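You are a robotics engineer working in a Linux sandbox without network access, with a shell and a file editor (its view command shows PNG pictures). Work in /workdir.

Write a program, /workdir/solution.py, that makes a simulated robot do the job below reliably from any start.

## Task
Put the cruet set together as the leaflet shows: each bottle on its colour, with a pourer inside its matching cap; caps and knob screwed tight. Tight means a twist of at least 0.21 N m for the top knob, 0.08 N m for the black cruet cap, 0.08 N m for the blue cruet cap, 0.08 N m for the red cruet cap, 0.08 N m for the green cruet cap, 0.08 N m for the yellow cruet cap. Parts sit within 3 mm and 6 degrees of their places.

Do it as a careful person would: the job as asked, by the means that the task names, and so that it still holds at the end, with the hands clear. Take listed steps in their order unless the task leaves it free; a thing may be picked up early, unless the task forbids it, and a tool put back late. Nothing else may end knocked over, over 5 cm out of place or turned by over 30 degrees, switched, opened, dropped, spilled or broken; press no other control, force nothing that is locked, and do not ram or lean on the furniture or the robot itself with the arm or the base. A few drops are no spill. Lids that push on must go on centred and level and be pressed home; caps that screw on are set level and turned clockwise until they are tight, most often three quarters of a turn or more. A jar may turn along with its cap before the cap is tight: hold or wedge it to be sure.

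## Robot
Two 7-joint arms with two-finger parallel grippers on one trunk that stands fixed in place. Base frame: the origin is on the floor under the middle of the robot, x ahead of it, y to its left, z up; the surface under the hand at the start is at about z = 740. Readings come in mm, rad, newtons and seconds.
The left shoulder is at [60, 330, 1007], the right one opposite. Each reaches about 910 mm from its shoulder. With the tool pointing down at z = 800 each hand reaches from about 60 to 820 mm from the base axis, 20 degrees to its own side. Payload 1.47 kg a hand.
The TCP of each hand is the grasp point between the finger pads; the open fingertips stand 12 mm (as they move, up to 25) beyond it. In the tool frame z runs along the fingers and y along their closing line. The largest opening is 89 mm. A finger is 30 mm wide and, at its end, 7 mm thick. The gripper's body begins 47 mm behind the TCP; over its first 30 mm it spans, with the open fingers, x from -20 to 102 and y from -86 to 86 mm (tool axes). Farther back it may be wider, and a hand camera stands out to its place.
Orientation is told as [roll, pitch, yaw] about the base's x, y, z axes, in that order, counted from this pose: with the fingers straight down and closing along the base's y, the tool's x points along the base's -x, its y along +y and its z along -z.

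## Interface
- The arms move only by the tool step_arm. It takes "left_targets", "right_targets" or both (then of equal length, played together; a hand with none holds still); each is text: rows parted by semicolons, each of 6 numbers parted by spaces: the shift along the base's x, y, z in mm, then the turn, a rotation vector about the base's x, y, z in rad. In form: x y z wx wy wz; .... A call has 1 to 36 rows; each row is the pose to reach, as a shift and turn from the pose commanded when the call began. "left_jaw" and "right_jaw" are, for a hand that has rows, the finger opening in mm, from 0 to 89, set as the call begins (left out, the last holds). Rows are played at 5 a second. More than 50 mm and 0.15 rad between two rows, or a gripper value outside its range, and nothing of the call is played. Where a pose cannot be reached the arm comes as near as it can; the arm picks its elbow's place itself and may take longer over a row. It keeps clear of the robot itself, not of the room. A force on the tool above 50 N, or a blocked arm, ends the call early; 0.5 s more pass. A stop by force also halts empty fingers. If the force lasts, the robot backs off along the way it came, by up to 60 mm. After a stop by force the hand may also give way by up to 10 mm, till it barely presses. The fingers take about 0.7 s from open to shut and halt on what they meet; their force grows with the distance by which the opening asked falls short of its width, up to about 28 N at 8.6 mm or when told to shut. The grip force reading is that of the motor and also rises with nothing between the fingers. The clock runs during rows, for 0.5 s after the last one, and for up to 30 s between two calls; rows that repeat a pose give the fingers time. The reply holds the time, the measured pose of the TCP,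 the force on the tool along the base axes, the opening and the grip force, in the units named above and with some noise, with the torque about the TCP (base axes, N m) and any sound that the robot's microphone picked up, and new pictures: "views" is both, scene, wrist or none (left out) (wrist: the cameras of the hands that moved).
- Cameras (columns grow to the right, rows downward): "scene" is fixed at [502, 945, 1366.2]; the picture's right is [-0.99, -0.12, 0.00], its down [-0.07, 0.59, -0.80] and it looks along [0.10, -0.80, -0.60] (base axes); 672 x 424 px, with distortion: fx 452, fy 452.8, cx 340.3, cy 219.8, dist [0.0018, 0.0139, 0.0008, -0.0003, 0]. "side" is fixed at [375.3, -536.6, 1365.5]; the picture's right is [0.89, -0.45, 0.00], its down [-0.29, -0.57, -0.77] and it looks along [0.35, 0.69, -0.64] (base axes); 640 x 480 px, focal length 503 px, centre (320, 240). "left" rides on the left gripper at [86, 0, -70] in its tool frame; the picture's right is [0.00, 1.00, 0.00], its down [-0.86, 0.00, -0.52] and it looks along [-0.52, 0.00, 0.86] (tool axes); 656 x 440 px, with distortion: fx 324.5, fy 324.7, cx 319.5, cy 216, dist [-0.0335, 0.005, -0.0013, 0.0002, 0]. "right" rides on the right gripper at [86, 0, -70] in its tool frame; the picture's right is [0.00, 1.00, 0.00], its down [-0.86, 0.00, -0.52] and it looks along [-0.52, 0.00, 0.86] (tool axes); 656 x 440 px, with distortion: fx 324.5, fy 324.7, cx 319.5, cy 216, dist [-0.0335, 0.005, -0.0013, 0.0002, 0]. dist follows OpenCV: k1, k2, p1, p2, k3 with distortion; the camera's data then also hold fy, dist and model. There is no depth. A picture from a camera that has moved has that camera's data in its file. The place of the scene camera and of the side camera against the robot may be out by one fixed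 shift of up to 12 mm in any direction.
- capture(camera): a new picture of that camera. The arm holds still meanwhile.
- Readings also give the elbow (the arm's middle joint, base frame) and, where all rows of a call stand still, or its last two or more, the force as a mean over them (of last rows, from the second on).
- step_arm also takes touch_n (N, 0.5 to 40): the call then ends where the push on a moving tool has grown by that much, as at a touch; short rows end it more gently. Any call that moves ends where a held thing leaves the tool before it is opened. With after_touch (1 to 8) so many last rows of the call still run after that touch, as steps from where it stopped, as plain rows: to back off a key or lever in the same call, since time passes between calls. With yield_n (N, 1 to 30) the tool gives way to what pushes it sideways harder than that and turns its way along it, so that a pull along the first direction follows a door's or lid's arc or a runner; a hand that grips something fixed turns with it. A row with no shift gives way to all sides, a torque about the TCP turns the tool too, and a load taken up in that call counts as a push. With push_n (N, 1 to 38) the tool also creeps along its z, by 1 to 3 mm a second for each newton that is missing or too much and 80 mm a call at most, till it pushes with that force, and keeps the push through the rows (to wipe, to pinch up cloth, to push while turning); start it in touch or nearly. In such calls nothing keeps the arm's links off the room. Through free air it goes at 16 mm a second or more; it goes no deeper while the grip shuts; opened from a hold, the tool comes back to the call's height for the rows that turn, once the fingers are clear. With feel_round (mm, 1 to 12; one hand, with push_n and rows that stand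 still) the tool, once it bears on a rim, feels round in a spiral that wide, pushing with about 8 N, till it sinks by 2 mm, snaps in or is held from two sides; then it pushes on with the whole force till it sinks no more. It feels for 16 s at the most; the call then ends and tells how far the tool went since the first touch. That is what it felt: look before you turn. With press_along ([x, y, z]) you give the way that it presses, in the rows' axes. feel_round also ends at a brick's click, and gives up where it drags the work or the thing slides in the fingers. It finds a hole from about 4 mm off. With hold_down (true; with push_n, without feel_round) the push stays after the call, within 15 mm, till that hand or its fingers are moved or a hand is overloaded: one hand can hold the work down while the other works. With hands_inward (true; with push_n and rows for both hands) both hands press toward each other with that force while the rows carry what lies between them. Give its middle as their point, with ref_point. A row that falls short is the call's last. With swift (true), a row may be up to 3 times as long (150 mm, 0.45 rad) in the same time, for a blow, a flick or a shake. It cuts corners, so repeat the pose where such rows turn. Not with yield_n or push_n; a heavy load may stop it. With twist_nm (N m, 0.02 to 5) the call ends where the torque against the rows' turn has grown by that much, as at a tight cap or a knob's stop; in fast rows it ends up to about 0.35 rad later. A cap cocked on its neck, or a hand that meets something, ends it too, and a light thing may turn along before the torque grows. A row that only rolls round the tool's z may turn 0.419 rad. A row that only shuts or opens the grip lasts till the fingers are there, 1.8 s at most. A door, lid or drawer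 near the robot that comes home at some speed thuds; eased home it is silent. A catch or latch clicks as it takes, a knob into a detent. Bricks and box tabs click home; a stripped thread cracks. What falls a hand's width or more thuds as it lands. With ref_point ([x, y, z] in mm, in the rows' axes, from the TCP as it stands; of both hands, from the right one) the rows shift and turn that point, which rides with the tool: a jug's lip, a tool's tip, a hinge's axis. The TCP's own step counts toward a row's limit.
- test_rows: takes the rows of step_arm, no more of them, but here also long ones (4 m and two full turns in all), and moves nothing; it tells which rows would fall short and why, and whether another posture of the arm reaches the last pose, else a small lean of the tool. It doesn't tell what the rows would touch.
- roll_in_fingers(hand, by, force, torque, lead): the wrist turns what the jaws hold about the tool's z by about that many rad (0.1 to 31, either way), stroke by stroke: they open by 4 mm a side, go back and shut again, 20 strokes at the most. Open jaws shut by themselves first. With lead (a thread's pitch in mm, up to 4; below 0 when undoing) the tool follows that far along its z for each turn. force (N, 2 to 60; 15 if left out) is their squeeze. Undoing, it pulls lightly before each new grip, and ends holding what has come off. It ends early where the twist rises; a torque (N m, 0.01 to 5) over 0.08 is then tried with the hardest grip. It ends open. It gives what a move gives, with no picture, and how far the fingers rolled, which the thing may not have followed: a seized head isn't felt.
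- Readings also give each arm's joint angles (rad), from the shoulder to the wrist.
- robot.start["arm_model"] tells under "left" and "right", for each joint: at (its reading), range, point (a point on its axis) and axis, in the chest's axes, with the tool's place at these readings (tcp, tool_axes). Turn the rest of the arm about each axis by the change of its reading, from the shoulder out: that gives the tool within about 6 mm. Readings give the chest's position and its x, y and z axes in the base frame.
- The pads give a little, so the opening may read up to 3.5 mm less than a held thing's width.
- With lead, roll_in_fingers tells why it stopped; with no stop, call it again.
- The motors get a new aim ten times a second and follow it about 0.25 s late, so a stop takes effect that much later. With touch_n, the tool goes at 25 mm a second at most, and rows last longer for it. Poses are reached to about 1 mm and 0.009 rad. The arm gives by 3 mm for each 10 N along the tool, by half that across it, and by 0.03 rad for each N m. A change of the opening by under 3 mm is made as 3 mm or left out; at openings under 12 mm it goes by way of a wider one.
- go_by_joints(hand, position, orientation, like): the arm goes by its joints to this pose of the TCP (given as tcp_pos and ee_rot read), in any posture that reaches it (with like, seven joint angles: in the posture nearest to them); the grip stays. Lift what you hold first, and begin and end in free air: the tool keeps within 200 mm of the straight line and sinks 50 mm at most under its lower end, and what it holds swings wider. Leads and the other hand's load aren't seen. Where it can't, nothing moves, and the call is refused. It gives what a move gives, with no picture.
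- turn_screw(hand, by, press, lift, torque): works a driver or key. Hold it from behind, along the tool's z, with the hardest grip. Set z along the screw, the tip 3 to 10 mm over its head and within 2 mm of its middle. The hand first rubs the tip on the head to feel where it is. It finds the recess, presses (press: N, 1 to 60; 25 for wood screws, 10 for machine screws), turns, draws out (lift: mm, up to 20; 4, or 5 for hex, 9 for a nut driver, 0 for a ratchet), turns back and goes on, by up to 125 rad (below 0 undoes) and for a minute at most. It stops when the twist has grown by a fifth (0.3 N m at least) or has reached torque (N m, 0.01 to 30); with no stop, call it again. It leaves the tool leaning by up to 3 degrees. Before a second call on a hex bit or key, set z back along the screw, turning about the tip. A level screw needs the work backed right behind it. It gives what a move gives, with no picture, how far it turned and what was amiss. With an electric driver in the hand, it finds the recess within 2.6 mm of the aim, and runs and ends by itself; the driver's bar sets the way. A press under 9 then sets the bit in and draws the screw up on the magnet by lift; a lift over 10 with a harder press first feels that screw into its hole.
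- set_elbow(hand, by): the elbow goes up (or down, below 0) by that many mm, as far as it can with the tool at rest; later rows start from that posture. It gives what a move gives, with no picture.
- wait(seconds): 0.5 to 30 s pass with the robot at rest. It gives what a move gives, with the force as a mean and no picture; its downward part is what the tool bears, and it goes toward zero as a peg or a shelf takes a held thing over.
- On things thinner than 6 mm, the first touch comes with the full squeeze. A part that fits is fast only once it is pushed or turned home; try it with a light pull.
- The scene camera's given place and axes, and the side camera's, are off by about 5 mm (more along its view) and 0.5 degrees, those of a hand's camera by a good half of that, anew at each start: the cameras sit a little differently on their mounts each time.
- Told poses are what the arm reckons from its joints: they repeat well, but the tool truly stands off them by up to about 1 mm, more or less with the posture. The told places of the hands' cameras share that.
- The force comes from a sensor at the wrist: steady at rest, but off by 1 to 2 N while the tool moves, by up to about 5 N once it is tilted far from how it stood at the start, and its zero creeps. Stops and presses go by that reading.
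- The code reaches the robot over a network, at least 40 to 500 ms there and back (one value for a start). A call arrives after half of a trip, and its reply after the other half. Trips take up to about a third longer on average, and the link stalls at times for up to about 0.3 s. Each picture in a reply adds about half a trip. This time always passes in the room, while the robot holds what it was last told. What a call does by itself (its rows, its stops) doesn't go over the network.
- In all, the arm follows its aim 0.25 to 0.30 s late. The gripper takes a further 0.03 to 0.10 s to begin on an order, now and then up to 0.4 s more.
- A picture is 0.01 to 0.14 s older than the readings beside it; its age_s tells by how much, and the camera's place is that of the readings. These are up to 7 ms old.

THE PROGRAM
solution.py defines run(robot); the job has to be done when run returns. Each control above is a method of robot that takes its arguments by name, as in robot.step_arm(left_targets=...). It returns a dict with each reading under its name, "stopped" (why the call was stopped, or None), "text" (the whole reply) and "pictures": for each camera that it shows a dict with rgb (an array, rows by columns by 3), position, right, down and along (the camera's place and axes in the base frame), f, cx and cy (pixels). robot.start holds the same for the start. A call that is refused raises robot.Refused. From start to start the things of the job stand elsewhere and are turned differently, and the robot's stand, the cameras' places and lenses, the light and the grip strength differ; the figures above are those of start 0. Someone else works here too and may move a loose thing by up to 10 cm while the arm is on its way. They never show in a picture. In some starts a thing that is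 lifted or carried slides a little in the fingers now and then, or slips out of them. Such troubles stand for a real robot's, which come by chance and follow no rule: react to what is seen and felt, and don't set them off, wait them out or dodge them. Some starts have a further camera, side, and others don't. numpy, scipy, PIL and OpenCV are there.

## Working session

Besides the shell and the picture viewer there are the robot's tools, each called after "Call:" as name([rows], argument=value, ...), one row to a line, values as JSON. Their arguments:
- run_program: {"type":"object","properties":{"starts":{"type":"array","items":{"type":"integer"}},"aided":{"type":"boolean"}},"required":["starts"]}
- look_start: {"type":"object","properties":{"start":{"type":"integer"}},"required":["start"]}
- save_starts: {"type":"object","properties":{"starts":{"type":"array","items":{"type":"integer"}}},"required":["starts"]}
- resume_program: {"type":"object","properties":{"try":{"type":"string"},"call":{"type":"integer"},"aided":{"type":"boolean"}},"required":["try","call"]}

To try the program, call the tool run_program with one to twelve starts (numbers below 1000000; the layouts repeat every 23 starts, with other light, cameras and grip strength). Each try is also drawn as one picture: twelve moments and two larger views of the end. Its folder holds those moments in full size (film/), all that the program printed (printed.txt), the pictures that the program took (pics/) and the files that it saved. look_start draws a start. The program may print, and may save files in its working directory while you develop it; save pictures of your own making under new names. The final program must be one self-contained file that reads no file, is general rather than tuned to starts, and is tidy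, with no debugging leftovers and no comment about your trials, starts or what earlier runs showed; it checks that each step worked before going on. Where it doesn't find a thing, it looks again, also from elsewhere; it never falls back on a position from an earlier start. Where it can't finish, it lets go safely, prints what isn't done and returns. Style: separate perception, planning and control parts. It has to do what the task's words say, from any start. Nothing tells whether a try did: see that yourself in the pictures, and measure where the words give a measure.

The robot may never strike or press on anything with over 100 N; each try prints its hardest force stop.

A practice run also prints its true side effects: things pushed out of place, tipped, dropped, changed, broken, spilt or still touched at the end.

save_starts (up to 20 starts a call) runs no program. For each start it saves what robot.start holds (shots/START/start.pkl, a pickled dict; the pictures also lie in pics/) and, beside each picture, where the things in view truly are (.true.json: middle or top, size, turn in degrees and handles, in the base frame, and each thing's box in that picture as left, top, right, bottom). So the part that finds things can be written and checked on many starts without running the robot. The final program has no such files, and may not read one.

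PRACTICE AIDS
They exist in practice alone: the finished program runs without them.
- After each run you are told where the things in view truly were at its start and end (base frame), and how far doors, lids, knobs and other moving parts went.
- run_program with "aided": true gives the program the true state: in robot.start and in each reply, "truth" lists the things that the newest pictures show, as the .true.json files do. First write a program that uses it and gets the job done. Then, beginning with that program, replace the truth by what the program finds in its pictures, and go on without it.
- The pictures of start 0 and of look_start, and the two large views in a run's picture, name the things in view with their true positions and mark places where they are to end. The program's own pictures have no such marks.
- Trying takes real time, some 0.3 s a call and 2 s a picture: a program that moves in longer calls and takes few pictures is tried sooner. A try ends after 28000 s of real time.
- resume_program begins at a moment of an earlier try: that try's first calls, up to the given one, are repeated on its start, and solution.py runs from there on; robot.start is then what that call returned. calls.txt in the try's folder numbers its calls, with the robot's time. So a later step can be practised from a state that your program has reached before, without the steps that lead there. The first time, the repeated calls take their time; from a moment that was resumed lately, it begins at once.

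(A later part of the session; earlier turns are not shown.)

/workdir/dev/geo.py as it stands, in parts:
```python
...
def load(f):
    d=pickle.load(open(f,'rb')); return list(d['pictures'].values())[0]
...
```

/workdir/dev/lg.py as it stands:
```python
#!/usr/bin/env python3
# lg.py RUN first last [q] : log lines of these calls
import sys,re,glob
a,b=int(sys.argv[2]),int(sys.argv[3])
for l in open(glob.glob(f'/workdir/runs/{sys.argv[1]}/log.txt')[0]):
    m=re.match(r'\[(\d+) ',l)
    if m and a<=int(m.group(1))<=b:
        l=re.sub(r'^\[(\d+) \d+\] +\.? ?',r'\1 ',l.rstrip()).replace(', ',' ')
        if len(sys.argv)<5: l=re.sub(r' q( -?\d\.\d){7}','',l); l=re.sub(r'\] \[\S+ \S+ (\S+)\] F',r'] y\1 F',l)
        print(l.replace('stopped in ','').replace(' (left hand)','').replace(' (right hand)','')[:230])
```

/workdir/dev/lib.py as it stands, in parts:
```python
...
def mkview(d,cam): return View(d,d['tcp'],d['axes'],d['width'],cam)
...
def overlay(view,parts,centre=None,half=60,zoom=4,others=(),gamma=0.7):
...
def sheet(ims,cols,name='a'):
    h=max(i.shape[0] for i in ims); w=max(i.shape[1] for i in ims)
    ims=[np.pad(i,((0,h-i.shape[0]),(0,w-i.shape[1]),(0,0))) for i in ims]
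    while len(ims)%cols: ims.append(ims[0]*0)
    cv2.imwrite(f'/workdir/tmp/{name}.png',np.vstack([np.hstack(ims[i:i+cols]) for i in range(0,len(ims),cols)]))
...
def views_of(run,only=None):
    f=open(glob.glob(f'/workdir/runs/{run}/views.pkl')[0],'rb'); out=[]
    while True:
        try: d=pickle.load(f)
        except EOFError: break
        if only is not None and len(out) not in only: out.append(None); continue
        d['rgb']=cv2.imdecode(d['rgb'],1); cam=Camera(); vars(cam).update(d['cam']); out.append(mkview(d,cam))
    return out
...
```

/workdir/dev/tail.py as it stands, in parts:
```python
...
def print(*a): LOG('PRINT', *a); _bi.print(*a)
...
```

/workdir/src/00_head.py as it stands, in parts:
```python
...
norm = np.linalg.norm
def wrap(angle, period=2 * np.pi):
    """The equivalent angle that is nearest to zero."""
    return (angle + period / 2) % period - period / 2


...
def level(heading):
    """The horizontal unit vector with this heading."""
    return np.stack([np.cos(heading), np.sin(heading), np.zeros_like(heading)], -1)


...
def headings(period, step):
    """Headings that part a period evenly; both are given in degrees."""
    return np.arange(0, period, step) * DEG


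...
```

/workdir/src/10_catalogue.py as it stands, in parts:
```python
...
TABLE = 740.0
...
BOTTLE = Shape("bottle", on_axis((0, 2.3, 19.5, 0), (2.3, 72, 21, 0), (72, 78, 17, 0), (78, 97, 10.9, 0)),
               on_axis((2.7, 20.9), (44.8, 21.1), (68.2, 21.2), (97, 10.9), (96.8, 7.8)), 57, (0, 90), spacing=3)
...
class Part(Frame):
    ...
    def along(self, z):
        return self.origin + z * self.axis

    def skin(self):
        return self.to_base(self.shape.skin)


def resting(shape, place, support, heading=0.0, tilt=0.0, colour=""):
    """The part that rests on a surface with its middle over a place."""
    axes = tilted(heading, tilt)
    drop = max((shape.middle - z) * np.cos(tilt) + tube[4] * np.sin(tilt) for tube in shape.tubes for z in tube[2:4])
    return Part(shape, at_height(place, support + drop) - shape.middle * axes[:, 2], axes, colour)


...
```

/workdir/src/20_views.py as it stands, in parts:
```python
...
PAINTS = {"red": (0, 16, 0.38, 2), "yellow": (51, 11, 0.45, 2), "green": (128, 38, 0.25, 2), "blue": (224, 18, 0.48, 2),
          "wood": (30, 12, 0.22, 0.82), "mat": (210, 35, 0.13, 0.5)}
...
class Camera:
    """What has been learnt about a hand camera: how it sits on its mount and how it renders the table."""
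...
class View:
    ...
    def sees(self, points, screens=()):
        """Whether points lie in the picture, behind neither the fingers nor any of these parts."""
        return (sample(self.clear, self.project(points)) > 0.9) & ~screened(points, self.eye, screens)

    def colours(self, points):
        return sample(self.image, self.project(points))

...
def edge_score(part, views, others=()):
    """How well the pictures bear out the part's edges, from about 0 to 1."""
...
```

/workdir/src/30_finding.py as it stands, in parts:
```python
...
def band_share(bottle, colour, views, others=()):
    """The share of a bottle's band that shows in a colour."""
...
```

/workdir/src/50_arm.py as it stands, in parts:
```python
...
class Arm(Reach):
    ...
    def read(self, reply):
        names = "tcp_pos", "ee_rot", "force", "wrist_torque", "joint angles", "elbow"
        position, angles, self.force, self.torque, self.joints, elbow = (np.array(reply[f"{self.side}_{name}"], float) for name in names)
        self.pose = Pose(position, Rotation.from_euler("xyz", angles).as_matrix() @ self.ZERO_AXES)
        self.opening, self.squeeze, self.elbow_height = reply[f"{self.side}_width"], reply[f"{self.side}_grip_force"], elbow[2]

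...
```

```bash
cd /workdir && dev/lg.py 022_start2 281 331
```

```text
281 view 57
281 STAND stand(412.1,241.7,740.0 t0 h-112.1 s0.78) stand(412.1,241.7,740.0 t0 h-112.1 s0.84)
281 GUARD -0.2 guard(412.3,242.0,792.6 t0 h-112.3 s0.87)
281 TRUTH ring guard [417.0 245.0 802.0] 122.0 0 [792.0 812.0]
281 TRUTH cruet stand [412.0 241.0 815.0] -94.0 0 [740.0 890.0]
281 ==== FIT blue bottle
282 test every row is in reach
283 l 15 jaw=89 [502.4 119.5 944.4] y1.091 F [0.3 0.0 0.3] T [0.02 0.04 0.0] w 88.7
284 l 3 touch_n=4 [502.6 119.7 909.2] y1.091 F [0.2 0.2 0.4] T [-0.01 0.05 0.01] w 88.7
285 view 58
286 l 13 jaw=89 [526.6 86.3 909.5] y2.616 F [0.2 0.0 0.0] T [0.01 0.05 0.0] w 88.7
287 view 59
287 INSPECT blue bottle(542.4,77.1,750.5 t0 h-0.0 s0.76) -> blue bottle(542.3,76.3,749.6 t0 h-0.0 s0.81)
287 TRUTH blue banded cruet [542.0 76.0 798.0] 77.0 0 [750.0 847.0]
288 test every row is in reach
288 GRASP left 7.3 34 [542.3  76.3 858.5  -0.5   0.   -0. ] final
289 l 7 jaw=34 [542.5 75.8 885.2] y2.616 F [0.2 0.2 0.3] T [-0.02 0.04 0.0] w 33.7
290 l 6 touch_n=4 [542.1 76.4 859.0] y2.616 F [0.5 0.2 0.3] T [0.0 0.08 0.0] w 33.7
291 l 1 jaw=0 [542.2 76.4 859.1] y2.616 F [0.4 0.3 0.3] T [0.02 0.04 0.0] w 20.9
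292 l 4  [542.2 76.2 883.6] y2.616 F [0.2 0.1 -0.5] T [0.0 0.04 0.01] w 20.9
293 l 11  [349.2 207.2 926.5] y2.709 F [0.3 0.0 -0.4] T [0.01 0.05 0.0] w 20.9
294 view 60
294 INHAND 0.0 blue bottle(348.8,207.1,817.0 t0 h5.2 s0.81)
294 TRUTH blue banded cruet [349.0 207.0 866.0] 83.0 1 [817.0 915.0]
294 STAND stand(411.8,241.9,740.0 t0 h-112.1 s0.75) stand(411.9,241.9,740.0 t0 h-112.1 s0.82)
295 l 6  [390.1 187.6 919.6] y2.707 F [0.2 0.2 -0.3] T [-0.02 0.03 0.0] w 20.9
296 l 1 touch_n=4 [389.9 187.8 913.8] y2.709 F [0.2 -0.1 -0.1] T [0.02 0.03 0.0] w 20.9
297 l 36 touch_n=2.5 [390.4 188.2 870.5] y2.709 F [0.4 0.1 -0.2] T [-0.01 0.07 0.01] w 20.9 ['row 36: TOUCH']
298 l 8 touch_n=5 [390.5 188.0 870.3] y2.707 F [0.3 -0.1 -0.1] T [0.01 0.05 0.0] w 20.9 ['row 4: TOUCH']
299 view 61
299 INHAND 0.0 blue bottle(391.7,188.4,760.8 t1 h5.1 s0.81)
299 TRUTH blue banded cruet [391.0 188.0 805.0] 83.0 1 [756.0 854.0]
299 STAND stand(411.6,241.7,740.0 t0 h-112.1 s0.73) stand(411.6,241.7,740.0 t0 h-112.1 s0.83)
300 l 7 touch_n=3.5 [390.0 188.2 880.1] y2.707 F [0.3 -0.2 -0.4] T [0.04 0.06 0.0] w 20.9
301 l 7  [349.4 207.2 926.3] y2.707 F [0.4 -0.2 -0.2] T [0.05 0.06 0.0] w 20.9
302 view 62
302 INHAND 0.0 blue bottle(349.5,207.6,816.8 t0 h5.1 s0.81)
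302 TRUTH blue banded cruet [349.0 207.0 861.0] 83.0 0 [812.0 909.0]
302 STAND stand(411.6,241.4,740.0 t0 h-112.1 s0.75) stand(411.7,241.4,740.0 t0 h-112.1 s0.82)
303 l 6  [389.9 187.2 920.3] y2.707 F [0.3 0.1 -0.1] T [-0.02 0.06 0.0] w 20.9
304 l 1 touch_n=4 [389.7 187.4 914.3] y2.707 F [0.2 0.1 0.0] T [0.0 0.03 0.01] w 20.9
305 l 36 touch_n=2.5 [389.7 187.2 870.4] y2.707 F [0.0 0.1 0.3] T [0.01 0.01 0.0] w 20.9 ['row 36: TOUCH']
306 l 8 touch_n=5 [390.1 187.3 870.4] y2.707 F [0.0 0.1 0.7] T [0.02 0.03 0.01] w 20.9 ['row 3: TOUCH']
307 view 63
307 INHAND 0.0 blue bottle(390.2,187.8,760.9 t0 h5.1 s0.81)
307 TRUTH blue banded cruet [390.0 188.0 805.0] 83.0 0 [756.0 854.0]
307 STAND stand(411.8,241.6,740.0 t0 h-112.1 s0.73) stand(411.7,241.6,740.0 t0 h-112.1 s0.83)
308 l 3 feel_round=4 push_n=6 [383.2 188.6 870.1] y2.772 F [-5.4 -7.4 9.0] T [0.18 -0.15 0.05] w 20.9 ['the left tool went since the first touch: [-7.5 1.3 -0.2]']
309 l 8 touch_n=2.5 [383.3 188.8 870.3] y2.772 F [0.0 0.0 1.8] T [0.04 -0.07 0.04] w 20.9 ['row 3: TOUCH']
310 l 8 touch_n=5 [383.3 188.6 870.2] y2.772 F [0.0 -0.4 0.9] T [0.06 -0.06 0.02] w 20.9 ['row 3: TOUCH']
311 view 64
311 INHAND 0.0 blue bottle(384.7,188.9,760.7 t1 h8.8 s0.81)
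311 TRUTH blue banded cruet [387.0 188.0 806.0] 88.0 4 [755.0 856.0]
311 STAND stand(413.5,237.8,740.0 t0 h-115.5 s0.72) stand(413.5,237.8,740.0 t0 h-115.5 s0.84)
312 l 7 touch_n=3.5 [383.9 189.0 880.1] y2.772 F [0.3 -0.1 -0.2] T [0.03 0.05 0.0] w 20.9
313 l 10  [339.7 201.8 926.7] y2.862 F [0.3 0.0 -0.2] T [0.02 0.05 0.01] w 20.9
314 view 65
314 INHAND 0.0 blue bottle(340.9,202.3,817.2 t1 h13.9 s0.81)
314 TRUTH blue banded cruet [343.0 201.0 862.0] 93.0 4 [812.0 913.0]
314 STAND stand(414.0,237.9,740.0 t0 h-115.6 s0.73) stand(414.2,238.0,740.0 t0 h-115.6 s0.77)
315 l 6  [384.3 187.0 919.8] y2.854 F [0.2 -0.1 -0.2] T [0.02 0.03 0.0] w 20.9
316 l 1 touch_n=4 [385.1 186.4 913.2] y2.845 F [0.2 0.0 0.0] T [0.01 0.04 -0.02] w 20.9
317 l 36 touch_n=2.5 [384.9 186.1 869.8] y2.845 F [0.1 0.1 0.7] T [0.01 0.05 0.0] w 20.9 ['row 36: TOUCH']
318 l 8 touch_n=5 [385.5 185.5 869.6] y2.845 F [-0.1 0.0 0.5] T [0.04 0.03 0.01] w 20.9 ['row 4: TOUCH']
319 view 66
319 INHAND 0.0 blue bottle(385.9,185.7,760.1 t0 h13.0 s0.81)
319 TRUTH blue banded cruet [388.0 185.0 805.0] 92.0 3 [756.0 855.0]
319 STAND stand(413.9,238.3,740.0 t0 h-115.5 s0.75) stand(413.9,238.3,740.0 t0 h-115.5 s0.87)
320 l 3 feel_round=4 push_n=6 [375.1 187.8 869.2] y2.909 F [3.6 -4.1 5.7] T [-0.29 -0.06 -0.01] w 20.9 ['the left tool went since the first touch: [-10.2 2.1 -0.4]']
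321 l 7 touch_n=2.5 [375.0 187.9 869.2] y2.908 F [0.5 0.2 1.1] T [-0.05 0.02 0.0] w 20.9 ['row 2: TOUCH']
322 l 7 touch_n=5 [375.4 187.7 869.1] y2.908 F [0.3 -0.1 0.9] T [0.02 0.06 0.0] w 20.9 ['row 4: TOUCH']
323 view 67
323 INHAND 0.0 blue bottle(377.1,186.5,759.6 t1 h16.6 s0.81)
323 TRUTH blue banded cruet [381.0 186.0 807.0] 95.0 7 [755.0 858.0]
323 STAND stand(412.3,234.5,740.0 t0 h-118.5 s0.76) stand(412.3,234.5,740.0 t0 h-118.5 s0.87)
324 l 7 touch_n=3.5 [375.1 188.1 879.4] y2.908 F [0.4 0.2 -0.3] T [0.0 0.07 0.0] w 20.9
324 PRINT Setback on trying to fit the blue bottle: the blue bottle did not go in
325 l 7 touch_n=3.5 [375.1 188.0 889.1] y2.908 F [0.1 0.1 -0.2] T [-0.01 0.03 -0.01] w 20.9
326 test every row is in reach
327 l 14  [401.5 102.3 1028.4] y2.553 F [0.1 0.2 -0.3] T [-0.02 0.03 -0.01] w 20.9
328 l 15 touch_n=2.5 [403.8 102.6 1010.6] y2.527 F [0.0 0.1 0.0] T [-0.01 0.0 0.0] w 20.9
329 l 1 jaw=32.9 [403.8 102.6 1010.6] y2.527 F [-0.1 0.0 0.4] T [-0.01 -0.01 0.0] w 33.1 ['heard: thud']
330 l 16  [318.5 522.4 971.5] y-2.442 F [0.2 0.0 0.4] T [0.01 0.04 0.0] w 33.1
331 l 2  [321.0 521.4 971.6] y-2.454 F [0.1 -0.1 0.3] T [0.02 0.04 -0.01] w 33.1
```

```bash
cd /workdir && for s in 0 1 8; do echo start $s; grep -E "TRUTH.*(banded)" runs/022_start$s/log.txt | awk '{print $1,$4,$7,$8,$9,$11,$12,$13}' | tr -d '[],' | awk '$7<765 && $7>752' | tr '\n' ';'; echo; done; dev/lg.py 022_start0 232 243; dev/lg.py 022_start2 38 46;  dev/lg.py 022_start5 38 46
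```

```text
start 0
294 blue 477.0 193.0 804.0 0 756.0 853.0;333 red 457.0 259.0 804.0 0 756.0 853.0;371 green 390.0 261.0 804.0 0 756.0 853.0;394 yellow 366.0 198.0 804.0 0 756.0 853.0;432 black 419.0 155.0 804.0 0 756.0 853.0;
start 1
378 blue 379.0 238.0 810.0 0 762.0 859.0;386 blue 379.0 238.0 811.0 0 762.0 859.0;389 blue 371.0 236.0 808.0 4 758.0 858.0;393 blue 370.0 238.0 804.0 0 756.0 853.0;430 red 438.0 250.0 804.0 0 756.0 853.0;468 green 445.0 318.0 804.0 0 756.0 853.0;487 yellow 384.0 346.0 810.0 0 762.0 859.0;495 yellow 384.0 346.0 810.0 0 762.0 859.0;498 yellow 378.0 348.0 806.0 6 755.0 857.0;502 yellow 381.0 346.0 804.0 0 756.0 853.0;524 black 336.0 295.0 804.0 0 756.0 853.0;
start 8
337 blue 401.0 47.0 804.0 0 756.0 853.0;376 red 467.0 68.0 804.0 0 756.0 853.0;415 green 466.0 136.0 804.0 0 756.0 853.0;454 yellow 400.0 157.0 804.0 0 756.0 853.0;493 black 361.0 102.0 804.0 0 756.0 853.0;
232 view 44
233 l 13 jaw=89 [492.2 41.7 908.8] y2.623 F [-1.3 -0.3 -0.9] T [0.04 -0.2 -0.02] w 88.5
234 view 45
234 INSPECT blue bottle(509.1,31.8,750.0 t0 h0.0 s0.81) -> blue bottle(508.9,31.5,749.8 t0 h-0.0 s0.79)
234 TRUTH blue banded cruet [509.0 32.0 798.0] -87.0 0 [750.0 847.0]
235 test every row is in reach
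235 GRASP left 7.3 34 [508.9  31.4 858.7  -0.5   0.   -0. ] final
236 l 7 jaw=34 [508.5 31.6 885.8] y2.618 F [-1.3 -0.4 -1.0] T [0.04 -0.19 -0.02] w 33.5
237 l 6 touch_n=4 [509.2 31.3 859.0] y2.618 F [-1.4 -0.4 -0.8] T [0.04 -0.2 -0.02] w 33.5
238 l 1 jaw=0 [509.1 31.2 859.1] y2.618 F [-1.2 -0.5 -0.6] T [0.0 -0.15 -0.02] w 21.8
239 l 4  [509.3 31.5 883.7] y2.618 F [-1.3 -0.7 -1.3] T [0.09 -0.19 -0.02] w 21.8
240 l 11  [485.0 86.6 944.5] y2.709 F [-1.1 -0.3 -0.8] T [0.04 -0.17 -0.03] w 0.0 ['row 5: the held thing left the tool']
240 PRINT Setback on trying to fit the blue bottle: the blue bottle slipped
241 l 1 jaw=8 [484.9 86.4 944.0] y2.707 F [-1.3 -0.4 -1.0] T [0.04 -0.18 -0.03] w 8.2
242 l 17  [329.8 519.9 970.0] y-2.529 F [-1.2 -0.6 -1.0] T [0.07 -0.17 -0.03] w 8.2
243 r 9 jaw=89 [411.6 -302.1 952.6] y-3.063 F [-0.4 0.1 0.2] T [0.0 -0.02 -0.01] w 88.9
38 l 7 jaw=89 [558.6 257.4 944.9] y2.995 F [-0.3 0.2 0.1] T [-0.03 -0.04 0.0] w 88.4
39 view 16
39 STAND stand(593.0,252.3,740.0 t0 h-110.5 s0.92) stand(593.0,252.3,740.0 t0 h-110.5 s0.91)
39 SPOT [410. 240. 740.]
40 l 7 jaw=44 [592.9 252.4 928.9] y2.995 F [-0.3 0.3 -0.1] T [-0.06 -0.02 -0.01] w 43.9
41 l 6 touch_n=4 [593.0 252.1 888.5] y2.996 F [-0.2 0.1 0.1] T [-0.01 -0.02 -0.01] w 43.9
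42 l 1 jaw=0 [592.7 251.8 889.2] y2.995 F [-2.0 -0.3 -0.2] T [-0.05 0.02 -0.02] w 7.9
43 l 4  [592.9 251.8 913.7] y2.995 F [-0.1 0.2 -4.6] T [-0.01 -0.01 -0.02] w 7.9
44 l 10  [548.0 249.2 937.8] y2.997 F [0.1 0.2 0.0] T [-0.02 0.02 0.0] w 0.0 ['row 4: the held thing left the tool']
44 PRINT Setback on trying to set the stand up: the stand slipped
45 l 1 jaw=8 [547.8 249.0 938.1] y2.997 F [-0.1 0.1 0.0] T [-0.01 -0.02 0.01] w 7.9
46 l 15  [329.6 520.5 969.6] y-2.527 F [0.1 0.0 -0.1] T [0.0 0.02 -0.01] w 7.9
38 l 7 jaw=89 [573.8 265.6 944.8] y3.013 F [0.5 -0.4 -0.1] T [0.07 0.06 0.0] w 88.8
39 view 16
39 STAND stand(608.5,261.2,740.0 t0 h-22.8 s0.89) stand(608.5,261.2,740.0 t0 h-22.8 s0.89)
39 SPOT [400. 250. 740.]
40 l 7 jaw=44 [608.6 261.1 928.9] y3.013 F [0.0 0.0 -0.2] T [0.0 0.0 0.0] w 43.7
41 l 6 touch_n=4 [609.0 260.7 888.8] y3.013 F [0.0 0.3 -0.2] T [-0.04 0.0 0.0] w 43.7
42 l 1 jaw=0 [608.8 261.5 888.8] y3.014 F [-0.3 2.0 -0.1] T [0.08 0.09 0.01] w 8.1
43 l 4  [608.6 261.1 914.1] y3.013 F [0.0 -0.3 -4.9] T [0.05 0.0 -0.01] w 8.1
44 l 10  [458.5 252.9 936.4] y3.012 F [0.1 -0.3 0.0] T [0.05 0.02 0.0] w 0.0 ['row 8: the held thing left the tool']
44 PRINT Setback on trying to set the stand up: the stand slipped
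45 l 1 jaw=8 [458.2 252.8 935.7] y3.012 F [0.2 -0.1 0.1] T [0.02 0.03 0.0] w 8.1
46 l 13  [329.9 520.1 969.8] y-2.527 F [0.4 0.1 -0.3] T [-0.02 0.05 0.0] w 8.1
```

```bash
cd /workdir && ls runs/022_start0 | head -50 | tr '\n' ' '; ls runs/022_start0/film; cat dev/lib.py; cat dev/t14.py
```

```text
calls.txt film film.png log.txt pics printed.txt solution.py state103.pkl state105.pkl state126.pkl state156.pkl state226.pkl state228.pkl state267.pkl state294.pkl state333.pkl state37.pkl state371.pkl state394.pkl state432.pkl state456.pkl state506.pkl state536.pkl state542.pkl state577.pkl state58.pkl state639.pkl state687.pkl state728.pkl state81.pkl state814.pkl state844.pkl state874.pkl state907.pkl state935.pkl views.pkl 00_0s.png
01_52s.png
02_120s.png
03_206s.png
04_339s.png
05_478s.png
06_732s.png
07_955s.png
08_1180s.png
09_1465s.png
10_1716s.png
11_2039s.png
import glob,pickle,time,sys
for _f in sorted(glob.glob('/workdir/src/*.py')): exec(compile(open(_f).read(),_f,'exec'))
np.set_printoptions(precision=2,suppress=True,linewidth=160)
ALL=[23,24,25,26,4,5,6,7,8,9,10,11]; OLD=[0,1,2,3]
def shots(s): return pickle.load(open(f'/workdir/data/s{s}.pkl','rb'))
def mkview(d,cam): return View(d,d['tcp'],d['axes'],d['width'],cam)
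def truths(S):
    T={}
    for d in S:
        for t in d['truth'] or []:
            T[(t['name'],tuple(np.round(np.array(t['centre'])/8)) if t['name']=='pourer' else 0)]=t
    out=[]
    for t in T.values():
        if not any(o['name']==t['name'] and norm(np.subtract(o['centre'],t['centre']))<4 for o in out): out.append(t)
    return out
def overlay(view,parts,centre=None,half=60,zoom=4,others=(),gamma=0.7):
    im=np.clip(view.picture['rgb']/view.camera.tint*0.7,0,1)**gamma
    im=(255*im[...,::-1]).astype(np.uint8)
    if centre is None: c=np.array([328,220.]); size=(656*zoom,440*zoom)
    else: c=view.project(np.array(centre,float)); size=(int(2*half*zoom),)*2
    M=np.array([[zoom,0,size[0]/2-zoom*c[0]],[0,zoom,size[1]/2-zoom*c[1]]])
    out=cv2.warpAffine(im,M,size,flags=cv2.INTER_CUBIC)
    for p in parts:
        pts,_=visible_edges(p,view,[o for o in others if o is not p])
        for q in view.project(pts)@M[:,:2].T+M[:,2]:
            if 0<=q[0]<size[0]-1 and 0<=q[1]<size[1]-1: out[int(q[1]+.5-(zoom>2)*.5):int(q[1]+.5-(zoom>2)*.5)+1+(zoom>2),int(q[0]+.5-(zoom>2)*.5):int(q[0]+.5-(zoom>2)*.5)+1+(zoom>2)]=(255,0,255)
    return out
def sheet(ims,cols,name='a'):
    h=max(i.shape[0] for i in ims); w=max(i.shape[1] for i in ims)
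    ims=[np.pad(i,((0,h-i.shape[0]),(0,w-i.shape[1]),(0,0))) for i in ims]
    while len(ims)%cols: ims.append(ims[0]*0)
    cv2.imwrite(f'/workdir/tmp/{name}.png',np.vstack([np.hstack(ims[i:i+cols]) for i in range(0,len(ims),cols)]))
def label(im,t): cv2.putText(im,t,(3,13),0,.45,(0,255,255),1); return im

def shape_of(t):
    n=t['name']
    for k,sh in (('stand',STAND),('guard',GUARD),('short',SHORT_SLEEVE),('long',LONG_SLEEVE),('knob',KNOB),('cap',CAP),('banded',BOTTLE),('pourer',POURER)):
        if k in n: return sh
def setup(s):
    S=shots(s); cams={}; FV=[]
    for h,i in (('left',0),('right',2)):
        cam=cams[h]=Camera()
        F=[mkview(d,cam) for d in S[i:i+2]]; find_fingers(cam,F); calibrate(F); FV+=F; cam.tint=table_tint(F[0])
    V=[mkview(d,cams[d['hand']]) for d in S if d['name']=='s']
    mats=find_mats(V); leaf=find_leaflet(V,mats); cams['fixed']=calibrate(FV,V,mats+[leaf])
    return S,cams,V
CANDS=[]
EXTRA=[]
def DEBUG(c,*a): CANDS.extend(c); a and EXTRA.append(a)
KINDS=[(SHORT_SLEEVE,''),(GUARD,''),(LONG_SLEEVE,''),(KNOB,'')]+[(BOTTLE,c) for c in COLOURS]+[(POURER,'')]*5+[(CAP,c) for c in COLOURS]
def brief(p): return '%s(%d,%d,%d t%d %.2f)'%(p.name.replace(' sleeve','').replace(' bottle','B').replace(' cap','C').replace('pourer','P'),*p.middle.round(),round(p.tilt/DEG),p.score)
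def found(s):
    SH={v.name:v for v in globals().values() if isinstance(v,(Shape,Slab))}
    F=[Part(SH[n],o,a,c) for n,o,a,c in pickle.load(open(f'/workdir/data/found{s}.pkl','rb'))]
    return F+fittings_of(F[:2])
def oblique(p,V,F,want):
    W=[v for v in V if v.sees(p.skin(),[f for f in F if f is not p and f.shape is BOTTLE]).mean()>.95] or V
    return min(W,key=lambda v:abs(np.arctan2(apart(v.eye,p.middle),300)/DEG-want))
def views_of(run,only=None):
    f=open(glob.glob(f'/workdir/runs/{run}/views.pkl')[0],'rb'); out=[]
    while True:
        try: d=pickle.load(f)
        except EOFError: break
        if only is not None and len(out) not in only: out.append(None); continue
        d['rgb']=cv2.imdecode(d['rgb'],1); cam=Camera(); vars(cam).update(d['cam']); out.append(mkview(d,cam))
    return out
def LOG(*a): print(*a)
exec(open('/workdir/dev/lib.py').read())
import re
cv2.setNumThreads(1)
SH={v.name:v for v in list(globals().values()) if isinstance(v,(Shape,Slab))}
def one(run):
    out=[]; jobs=[]
    for l in open(f'/workdir/runs/{run}/log.txt'):
        m=re.search(r'view (\d+)',l)
        if m: n=int(m[1])
        m=re.search(r'INHAND .* (?:blue |red |green |yellow |black )?(short sleeve|long sleeve|guard|knob|bottle|pourer|cap)\((.*),(.*),(.*) t(\d+) h(\S+) s',l)
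        if m: jobs.append((n,Part(SH[m[1]],np.array([float(m[i]) for i in (2,3,4)]),tilted(float(m[6])*DEG,0))))
    V=views_of(run,{n for n,_ in jobs})
    for n,p in jobs:
        v=V[n]; o='%s %d %s'%(run[4:],n,p.name)
        for dz,sw in ((0,0),(8,0),(5,10),(-15,0)):
            t0=time.time()
            q=find_in_hand(p.moved(dz*UP,v.tool_axes[:,1]*sw*DEG,v.tcp-15*UP),v)
            d=(q.origin-p.origin)@v.tool_axes
            o+=' | %.1f %.1f t%.1f %.2f'%(d[0],d[2],p.turn_to(q)@v.tool_axes[:,1]/DEG,q.score)
        out.append(o+' %.1fs'%(time.time()-t0))
    return '\n'.join(out)
from multiprocessing import Pool
with Pool(2) as p:
    for r in p.imap(one,sys.argv[1:]): print(r)
```

```bash
cd /workdir && dev/lg.py 022_start1 248 290 | grep -vE "view|test|jaw=89" | cut -c1-170; echo; dev/lg.py 022_start1 316 378 | grep -E "SURVEY|INSPECT|TRUTH.*blue|GRASP" | cut -c1-200
```

```text
248 STAND stand(400.9,292.3,740.0 t0 h-111.8 s0.72) stand(400.9,292.3,740.0 t0 h-111.7 s0.75)
248 GUARD -0.4 guard(400.6,292.0,792.6 t0 h-112.1 s0.82)
248 TRUTH ring guard [395.0 293.0 802.0] -94.0 0 [792.0 812.0]
248 TRUTH cruet stand [401.0 293.0 815.0] -94.0 0 [740.0 890.0]
248 ==== FIT blue bottle
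251 l 4 touch_n=4 [529.1 240.2 863.0] y2.841 F [0.1 -0.3 -0.4] T [0.05 0.01 -0.02] w 88.9
256 INSPECT blue bottle(552.8,129.2,761.5 t90 h112.5 s0.71) -> blue bottle(545.9,126.4,761.0 t90 h112.7 s0.70)
256 TRUTH blue banded cruet [527.0 172.0 761.0] -157.0 90 [736.0 786.0]
257 GRASP left 7.4 54 [524.7 177.2 775.2  -1.2   0.   -0. ] [371.3 -51.7 775.3  -1.    0.    0. ]
258 l 11 jaw=54 [524.7 176.5 820.4] y1.97 F [0.0 -0.1 -0.5] T [0.02 -0.01 -0.02] w 54.0
259 l 7 touch_n=4 [524.9 177.7 775.6] y1.97 F [0.1 -0.1 -0.4] T [0.02 0.01 0.01] w 54.0
260 l 1 jaw=0 [524.9 177.7 775.5] y1.97 F [0.2 -0.2 -0.3] T [0.04 0.01 0.0] w 40.7
261 l 4  [524.5 177.1 800.8] y1.97 F [0.3 -0.3 -0.1] T [0.04 0.04 -0.02] w 40.7
262 l 19  [371.0 -51.7 823.0] y2.094 F [0.1 -0.3 -0.8] T [0.04 0.02 -0.01] w 40.7
263 l 1 touch_n=4 [371.9 -51.3 791.6] y2.094 F [0.1 -0.3 -0.6] T [0.04 0.01 -0.02] w 40.7
264 l 17 touch_n=2.5 [371.1 -52.1 775.4] y2.094 F [0.0 -0.4 0.0] T [0.05 0.02 -0.01] w 40.7 ['row 16: TOUCH']
265 l 1 jaw=52.7 [371.1 -52.1 775.4] y2.094 F [0.0 -0.3 -0.5] T [0.04 0.0 -0.01] w 52.6
266 l 30  [330.0 520.6 970.6] y-2.527 F [0.0 -0.3 -0.8] T [0.04 -0.02 -0.03] w 52.6
269 r 4 touch_n=4 [314.1 -66.4 864.6] y-1.62 F [0.0 -0.4 0.2] T [0.05 0.0 0.0] w 88.9
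274 INSPECT blue bottle(398.8,-100.1,760.8 t90 h120.0 s0.70) -> blue bottle(398.6,-99.9,761.5 t90 h120.5 s0.71)
274 TRUTH blue banded cruet [374.0 -58.0 761.0] -150.0 90 [737.0 785.0]
275 GRASP right 6.1 54 [364.7 -42.4 769.5  -1.   -0.8  -0.5] [376.6 -44.7 806.7   0.7  -0.4   0.5]
276 r 17 jaw=54 [364.8 -41.3 824.9] y2.095 F [-0.2 -0.2 -0.4] T [0.01 -0.05 0.05] w 54.0
277 r 7 touch_n=4 [364.7 -41.8 770.8] y2.095 F [-0.3 -0.4 0.2] T [0.09 -0.02 0.08] w 53.6
278 r 1 jaw=0 [365.0 -41.8 770.9] y2.097 F [-0.2 -0.6 0.0] T [0.05 -0.02 0.06] w 41.0
279 r 4  [364.5 -42.2 795.3] y2.1 F [-0.1 -0.6 -0.6] T [0.08 -0.02 0.06] w 41.0
280 r 21  [376.4 -44.0 857.6] y-2.445 F [0.0 0.0 -0.3] T [-0.02 0.04 0.08] w 41.0
281 r 1 touch_n=4 [377.0 -44.3 823.5] y-2.447 F [0.2 -0.4 -0.4] T [0.04 0.06 0.05] w 41.0
282 r 17 touch_n=2.5 [377.0 -44.5 807.0] y-2.445 F [0.4 -0.1 0.7] T [0.02 0.08 0.05] w 41.0 ['row 15: TOUCH']
283 r 1 jaw=53 [377.0 -44.5 807.0] y-2.445 F [0.4 -0.3 0.3] T [0.04 0.07 0.04] w 53.3
284 r 25  [329.7 -520.3 969.6] y2.529 F [-0.2 -0.3 0.2] T [0.03 -0.03 -0.02] w 53.3
287 l 3 touch_n=4 [349.5 4.4 898.6] y0.684 F [0.1 -0.3 -0.6] T [0.05 0.01 -0.02] w 88.6
290 INSPECT blue bottle(369.5,-51.0,739.7 t0 h-140.0 s0.71) -> None
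290 TRUTH blue banded cruet [369.0 -51.0 788.0] -38.0 0 [740.0 837.0]
290 PRINT Setback on trying to fit the blue bottle: the blue bottle is not where it was

316 SURVEY stand(401.1,292.9,740.0 t0 h-111.6 s0.67) 15 15 yellow bottle(640.3,78.8,749.1 t0 h-0.0 s0.81) green bottle(730.2,-19.1,749.0 t0 h0.0 s0.79) black bottle(496.0,-22.3,749.2 t0 h0.0 s0.77) re
318 TRUTH blue banded cruet [369.0 -51.0 788.0] -38.0 0 [740.0 837.0]
320 TRUTH blue banded cruet [369.0 -51.0 788.0] -38.0 0 [740.0 837.0]
322 TRUTH blue banded cruet [369.0 -51.0 788.0] -38.0 0 [740.0 837.0]
328 INSPECT blue bottle(368.5,-51.4,739.5 t0 h-0.0 s0.66) -> None
328 TRUTH blue banded cruet [369.0 -51.0 788.0] -38.0 0 [740.0 837.0]
354 SURVEY stand(400.4,291.2,740.0 t0 h-111.6 s0.68) 15 15 yellow bottle(640.3,78.9,748.9 t0 h-0.0 s0.83) green bottle(730.6,-19.1,749.0 t0 h-0.0 s0.80) black bottle(496.3,-22.3,749.1 t0 h-0.0 s0.77) 
356 TRUTH blue banded cruet [369.0 -51.0 788.0] -38.0 0 [740.0 837.0]
358 TRUTH blue banded cruet [369.0 -51.0 788.0] -38.0 0 [740.0 837.0]
360 TRUTH blue banded cruet [369.0 -51.0 788.0] -38.0 0 [740.0 837.0]
366 INSPECT blue bottle(368.8,-51.5,739.4 t0 h-0.0 s0.53) -> blue bottle(369.2,-51.3,739.6 t0 h-0.0 s0.29)
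366 TRUTH blue banded cruet [369.0 -51.0 788.0] -38.0 0 [740.0 837.0]
367 GRASP left 7.3 34 [369.3 -51.2 848.5  -0.9   0.   -0. ] final
373 TRUTH blue banded cruet [337.0 254.0 866.0] -6.0 0 [817.0 914.0]
378 TRUTH blue banded cruet [379.0 238.0 810.0] -6.0 0 [762.0 859.0]
```

```bash
cd /workdir && dev/lg.py 022_start1 573 700 | grep -E "SURVEY|INSPECT|TRUTH|GRASP|jaw=0|INHAND|PRINT|PROUD|heard" | cut -c1-170
```

```text
573 PROUD 4.796030452780542e-07
580 INSPECT pourer(595.3,-21.4,749.6 t1 h-0.0 s0.57) -> pourer(596.3,-21.2,750.1 t1 h-0.0 s0.25)
580 TRUTH pourer [661.0 -42.0 763.0] -63.0 3 [750.0 777.0]
581 GRASP left 7.3 23.2 [596.1 -21.4 790.1  -0.4   0.   -0. ] final
584 l 1 jaw=0 [596.7 -21.3 789.8] y2.747 F [-0.7 -0.8 -0.8] T [0.1 -0.1 -0.01] w 0.0
584 PRINT Setback on trying to fit the pourer: the left hand shut to 0 mm instead of 11 mm
611 SURVEY stand(393.2,289.9,740.0 t0 h-113.1 s0.61) 8 8 yellow cap(586.6,-72.4,749.3 t1 h0.0 s0.90) green cap(659.3,-1.0,749.1 t0 h-0.0 s0.85) blue cap(778.8,-80.6,754.3
615 l 1 jaw=0 [443.1 320.1 906.0] y3.114 F [-0.7 -0.9 -0.7] T [0.12 -0.09 -0.01] w 0.0
617 PROUD -3.9999961440456673
624 INSPECT pourer(671.8,-45.8,749.2 t0 h0.0 s0.52) -> pourer(672.0,-46.2,750.2 t0 h0.0 s0.61)
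624 TRUTH pourer [672.0 -46.0 763.0] -63.0 0 [750.0 776.0]
625 GRASP right 7.1 23.2 [672.  -46.  790.2   1.3  -0.    0. ] [505.2  24.9 790.    0.7   0.   -0. ]
628 r 1 jaw=0 [671.5 -45.8 790.5] y-1.831 F [0.6 -0.4 -0.2] T [0.05 0.09 -0.01] w 11.9
640 INSPECT pourer(505.3,25.0,749.7 t0 h-34.9 s0.61) -> pourer(505.3,24.2,750.1 t0 h-0.0 s0.58)
640 TRUTH pourer [505.0 25.0 763.0] -99.0 0 [750.0 776.0]
641 GRASP left 7.3 23.2 [505.3  24.2 790.1  -0.7   0.   -0. ] final
644 l 1 jaw=0 [505.4 24.0 790.1] y2.489 F [-0.2 -1.0 -0.7] T [0.14 -0.03 -0.01] w 11.2
647 INHAND 0.0 pourer(398.1,318.1,917.7 t0 h39.9 s0.58)
647 TRUTH pourer [398.0 318.0 931.0] -62.0 1 [918.0 944.0]
656 l 1 jaw=0 [443.3 319.8 906.2] y3.117 F [-0.6 -1.0 -0.8] T [0.14 -0.09 -0.02] w 0.0
658 PROUD -0.09999807173574027
665 INSPECT pourer(682.4,-117.9,749.2 t0 h0.0 s0.47) -> pourer(682.7,-118.0,750.0 t0 h-0.1 s0.60)
665 TRUTH pourer [683.0 -118.0 763.0] -179.0 0 [750.0 776.0]
666 GRASP right 7.3 23.2 [ 682.7 -118.   790.     0.3   -0.     0. ] [505.2  25.  790.    0.7   0.   -0. ]
669 r 1 jaw=0 [682.7 -118.5 789.9] y-2.88 F [0.5 -0.3 0.2] T [0.03 0.07 -0.02] w 11.2
681 INSPECT pourer(505.8,25.2,750.1 t0 h24.6 s0.60) -> pourer(506.1,25.7,750.0 t0 h-0.1 s0.59)
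681 TRUTH pourer [506.0 26.0 763.0] -164.0 0 [750.0 776.0]
682 GRASP left 7.3 23.2 [506.2  25.6 790.   -0.7   0.   -0. ] final
685 l 1 jaw=0 [506.0 25.5 789.8] y2.487 F [0.0 -0.9 -0.7] T [0.12 0.01 -0.02] w 11.9
689 INHAND 0.0 pourer(335.7,345.0,872.7 t0 h39.5 s0.59)
689 TRUTH pourer [336.0 345.0 886.0] -124.0 1 [873.0 899.0]
698 l 1 jaw=0 [379.9 346.6 906.5] y-3.089 F [-0.3 -0.9 -0.8] T [0.12 -0.02 -0.01] w 28.8
700 PROUD -2.2999937334517426
700 PRINT Setback on trying to fit the pourer: the pourer is not in its seat
```

```bash
cd /workdir && export OMP_NUM_THREADS=1 OPENBLAS_NUM_THREADS=1 && dev/lg.py 022_start1 285 290 | grep view; dev/lg.py 022_start1 323 328 | grep view; cat > dev/t17.py <<'E'
exec(open('/workdir/dev/lib.py').read())
ns=[int(a) for a in sys.argv[1:]]
V=views_of('022_start1',set(ns)); V=[V[n] for n in ns]
p=resting(BOTTLE,(369,-51),TABLE,colour='blue')
for v in V:
    print(edge_score(p,[v]),band_share(p,'blue',[v]),v.sees(p.skin()).mean(), v.camera.tint)
sheet([overlay(v,[p],p.middle,90,2) for v in V],4)
E
```

```text
288 view 53
290 view 54
326 view 70
328 view 71
```

```bash
cd /workdir && export OMP_NUM_THREADS=1 OPENBLAS_NUM_THREADS=1 && python3 dev/t17.py 53 54 70 71
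```

```text
0.6270556240955842 0.12587953 1.0 [110.61 105.35  95.97]
0.5359923924906921 0.013116036 1.0 [110.61 105.35  95.97]
0.6355444532404264 0.10026447 1.0 [110.61 105.35  95.97]
0.5064868695523784 0.0 1.0 [110.61 105.35  95.97]
```

View /workdir/tmp/a.png

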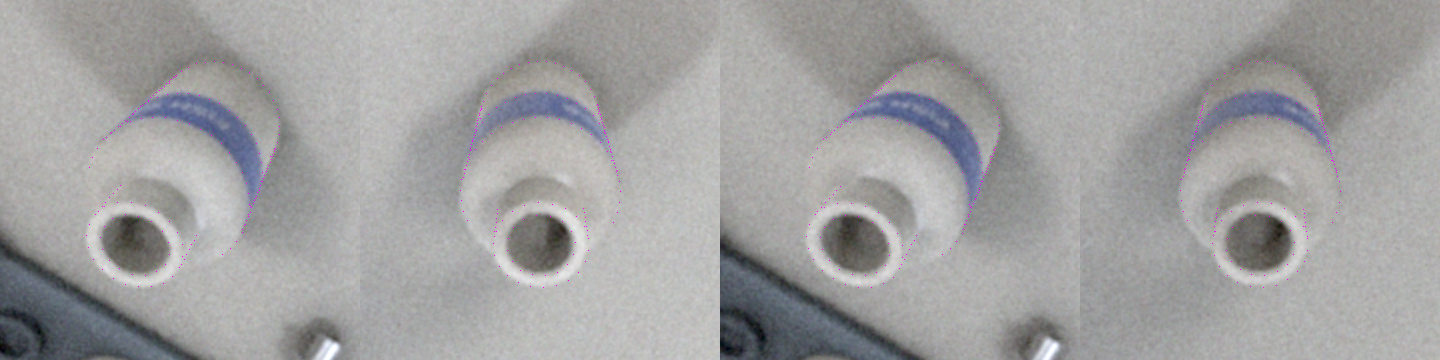

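```bash
cd /workdir && export OMP_NUM_THREADS=1 OPENBLAS_NUM_THREADS=1 && ls -d runs/*/views.pkl | tr '\n' ' '; cat > dev/t17.py <<'E'
exec(open('/workdir/dev/lib.py').read())
cv2.setNumThreads(1)
def raw(run):
    f=open(f'/workdir/runs/{run}/views.pkl','rb')
    while True:
        try: d=pickle.load(f)
        except EOFError: return
        yield d
def one(run):
    out={}
    for n,d in enumerate(raw(run)):
        if n>75 or not d.get('truth'): continue
        B=[(t['name'].split()[0],t) for t in d['truth'] if 'banded' in t['name'] and t['tilt']<2 and t['foot_top_z'][0]<753]
        if not B: continue
        d['rgb']=cv2.imdecode(d['rgb'],1); cam=Camera(); vars(cam).update(d['cam']); v=mkview(d,cam)
        if n<4: continue
        P=[resting(BOTTLE,t['centre'],t['foot_top_z'][0],colour=c) for c,t in B]
        for p in P:
            ray=v.eye-p.middle
            if norm(ray)>230: continue
            o=level(headings(360,15)); f=o[o@ray>21+.25*norm(ray)]
            pts=np.vstack([p.along(z)+21*f for z in (49,57,64)]); pts=pts[v.sees(pts,[q for q in P if q is not p])] if len(pts) else pts
            if len(pts)<6: continue
            c=np.median(v.colours(pts),0).astype(np.float32)
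            out.setdefault(p.colour,[]).append(cv2.cvtColor(c.reshape(1,1,3),cv2.COLOR_RGB2HSV).ravel())
    return run,out
from multiprocessing import Pool
A={}
with Pool(2) as p:
    for run,o in p.imap(one,[r.split('/')[-2] for r in glob.glob('/workdir/runs/0[12][0-9]_*/views.pkl') if r.split('/')[-2]>='015']):
        for c,l in o.items(): A.setdefault(c,[]).extend(l)
for c,l in A.items():
    l=np.array(l); l[:,0]=wrap(l[:,0]-PAINTS.get(c,(0,))[0],360); print(c,len(l)); print(np.percentile(l,[0,2,10,50,90,98,100],axis=0).T)
E
python3 dev/t17.py
```

```text
runs/018_start5/views.pkl runs/019_start5/views.pkl runs/019_start7/views.pkl runs/020_start23/views.pkl runs/020_start5/views.pkl runs/020_start7/views.pkl runs/022_start0/views.pkl runs/022_start1/views.pkl runs/022_start2/views.pkl runs/022_start3/views.pkl runs/022_start5/views.pkl runs/022_start8/views.pkl blue 13
[[-0.59 -0.38  0.33  1.72  6.56  6.95  7.07]
 [ 0.33  0.33  0.35  0.6   0.69  0.7   0.7 ]
 [ 0.56  0.57  0.61  0.71  0.95  1.04  1.06]]
yellow 23
[[-7.48 -7.28 -6.17 -2.54  0.15  0.87  1.18]
 [ 0.54  0.54  0.57  0.71  0.79  0.8   0.81]
 [ 0.38  0.46  0.56  0.66  0.99  1.19  1.29]]
red 14
[[-1.92 -1.35  0.57  3.62  4.59  5.53  5.84]
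 [ 0.32  0.33  0.39  0.48  0.61  0.64  0.64]
 [ 0.36  0.38  0.45  0.65  0.89  1.01  1.04]]
black 16
[[-154.49 -153.99 -152.02 -140.1    50.06   57.03   59.33]
 [   0.01    0.01    0.02    0.1     0.24    0.26    0.26]
 [   0.15    0.16    0.18    0.24    0.35    0.4     0.42]]
green 12
[[-4.88 -4.24 -1.63  8.13 22.7  24.73 24.95]
 [ 0.24  0.25  0.3   0.52  0.64  0.67  0.67]
 [ 0.38  0.38  0.39  0.45  0.57  0.6   0.61]]
```

```bash
cd /workdir && grep -H "held thing left" runs/*/log.txt | sed -E 's/ F \[.*\] w / w /; s/ q( -?[0-9]\.[0-9]){7}//' | cut -c1-200; for r in runs/0{12,13,14,15,16,17,18,19,20,22}_*; do echo -n "$(basename $r):$(tail -1 $r/log.txt | cut -d' ' -f1) "; done; echo; dev/lg.py 022_start0 604 613 | cut -c1-200;  dev/lg.py 022_start2 90 95 q | cut -c1-330
```

```text
runs/019_start7/log.txt:[191 445]   . l 19 jaw=42 [423.9, 204.0, 918.9] [0.0, 0.0, -1.171] w 40.3 ['stopped in row 19 (left hand): the held thing left the tool']
runs/019_start7/log.txt:[191 445] PRINT left arm: stopped in row 19 (left hand): the held thing left the tool; the commanded pose is now the measured one
runs/019_start7/log.txt:[231 540]   . l 1 jaw=0 [422.8, 202.8, 915.5] [-0.005, 0.002, -1.168] w 28.9 ['stopped in row 1 (left hand): the held thing left the tool']
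runs/019_start7/log.txt:[231 540] PRINT left arm: stopped in row 1 (left hand): the held thing left the tool; the commanded pose is now the measured one
runs/022_start0/log.txt:[240 527]   . l 11  [485.0, 86.6, 944.5] [-0.002, 0.0, 2.709] w 0.0 ['stopped in row 5 (left hand): the held thing left the tool']
runs/022_start0/log.txt:[612 1310]   . l 4  [384.8, -5.0, 805.6] [-0.002, -0.002, 2.356] w 0.0 ['stops so far: 2, the hardest at 60 N', 'stopped in row 4 (left hand): the held thing left the tool']
runs/022_start2/log.txt:[44 89]   . l 10  [548.0, 249.2, 937.8] [-0.002, 0.007, 2.997] w 0.0 ['stopped in row 4 (left hand): the held thing left the tool']
runs/022_start5/log.txt:[44 91]   . l 10  [458.5, 252.9, 936.4] [0.0, 0.005, 3.012] w 0.0 ['stopped in row 8 (left hand): the held thing left the tool']
012_start5: 013_start5: 014_start0: 014_start1: 014_start2: 014_start3: 015_start10: 015_start11: 015_start23: 015_start24: 015_start25: 015_start26: 015_start4: 015_start5: 015_start6: 015_start7: 015_start8: 015_start9: 016_start5:[19 017_start5:[37 018_start5:[168 019_start5:[346 019_start7:[343 020_start23:[1300 020_start5:[148 020_start7:[1208 022_start0:[938 022_start1:[1364 022_start2:[1354 022_start3:[1009 022_start5:[1170 022_start8:[744 
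604 l 5 touch_n=4 [329.6 25.9 831.0] y1.554 F [-1.5 0.2 -2.2] T [-0.04 -0.2 -0.03] w 88.9 ['stops so far: 2 the hardest at 60 N']
605 view 139
606 l 7 jaw=89 [363.0 16.0 830.4] y2.356 F [-1.6 0.2 -1.9] T [-0.06 -0.23 -0.03] w 88.9 ['stops so far: 2 the hardest at 60 N']
607 view 140
607 INSPECT pourer(384.3,-5.1,739.1 t1 h24.9 s0.59) -> pourer(384.4,-4.8,740.3 t0 h-0.0 s0.56)
607 TRUTH pourer [385.0 -5.0 753.0] -117.0 0 [740.0 766.0]
608 test every row is in reach
608 GRASP left 7.3 23.2 [384.5  -4.9 780.3  -0.8   0.   -0. ] final
609 l 6 jaw=23.2 [384.9 -4.8 812.7] y2.356 F [-1.5 0.4 -2.3] T [-0.08 -0.22 -0.03] w 22.6 ['stops so far: 2 the hardest at 60 N']
610 l 6 touch_n=4 [384.4 -5.4 780.5] y2.356 F [-1.4 0.3 -2.2] T [-0.06 -0.19 -0.03] w 22.6 ['stops so far: 2 the hardest at 60 N']
611 l 1 jaw=0 [384.5 -5.5 780.7] y2.356 F [-1.4 0.4 -2.0] T [-0.09 -0.21 -0.03] w 11.3 ['stops so far: 2 the hardest at 60 N']
612 l 4  [384.8 -5.0 805.6] y2.356 F [-1.7 0.2 -2.3] T [-0.05 -0.24 -0.03] w 0.0 ['stops so far: 2 the hardest at 60 N' 'row 4: the held thing left the tool']
612 PRINT Setback on trying to fit the pourer: the pourer slipped
613 l 1 jaw=8 [384.8 -5.0 805.5] y2.356 F [-1.4 0.3 -2.4] T [-0.06 -0.19 -0.03] w 8.2 ['stops so far: 2 the hardest at 60 N']
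90 view 33
90 STAND stand(410.4,239.8,740.0 t0 h-109.6 s0.93) stand(410.4,239.8,740.0 t0 h-109.6 s0.93)
91 l 13 jaw=89 [440.6 257.2 944.9] [0.001 0.002 0.538] F [-0.1 0.2 0.0] T [-0.04 -0.01 0.0] w 88.7 q 0.1 -0.2 0.1 2.4 0.0 1.0 -2.4
92 view 34
92 STAND stand(410.3,239.9,740.0 t0 h-109.5 s0.93) stand(410.3,239.9,740.0 t0 h-109.5 s0.93)
92 CAL stand(410.4,239.9,740.0 t0 h-109.5 s0.93) [ 0.2 -0.1  2.5] [-1.2 -2.6  1.2]
92 ==== FIT short sleeve
93 test left hand would fall short: row 10 11 12 13 14 15 16 17 18 19 (row 10: joint 7 at its end (1 is at the shoulder); short by 19.0 mm and 2.339 rad; another posture of the arm reaches the last pose)
94 test left hand would fall short: row 10 11 12 13 14 15 16 17 18 19 (row 10: joint 7 at its end (1 is at the shoulder); short by 19.0 mm and 2.217 rad; another posture of the arm reaches the last pose)
95 test left hand would fall short: row 13 14 15 16 17 18 19 (row 13: joint 7 at its end (1 is at the shoulder); short by 10.0 mm and 2.513 rad; another posture of the arm reaches the last pose)tail: cannot open 'runs/012_start5/log.txt' for reading: No such file or directory
tail: cannot open 'runs/013_start5/log.txt' for reading: No such file or directory
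tail: cannot open 'runs/014_start0/log.txt' for reading: No such file or directory
tail: cannot open 'runs/014_start1/log.txt' for reading: No such file or directory
tail: cannot open 'runs/014_start2/log.txt' for reading: No such file or directory
tail: cannot open 'runs/014_start3/log.txt' for reading: No such file or directory
```

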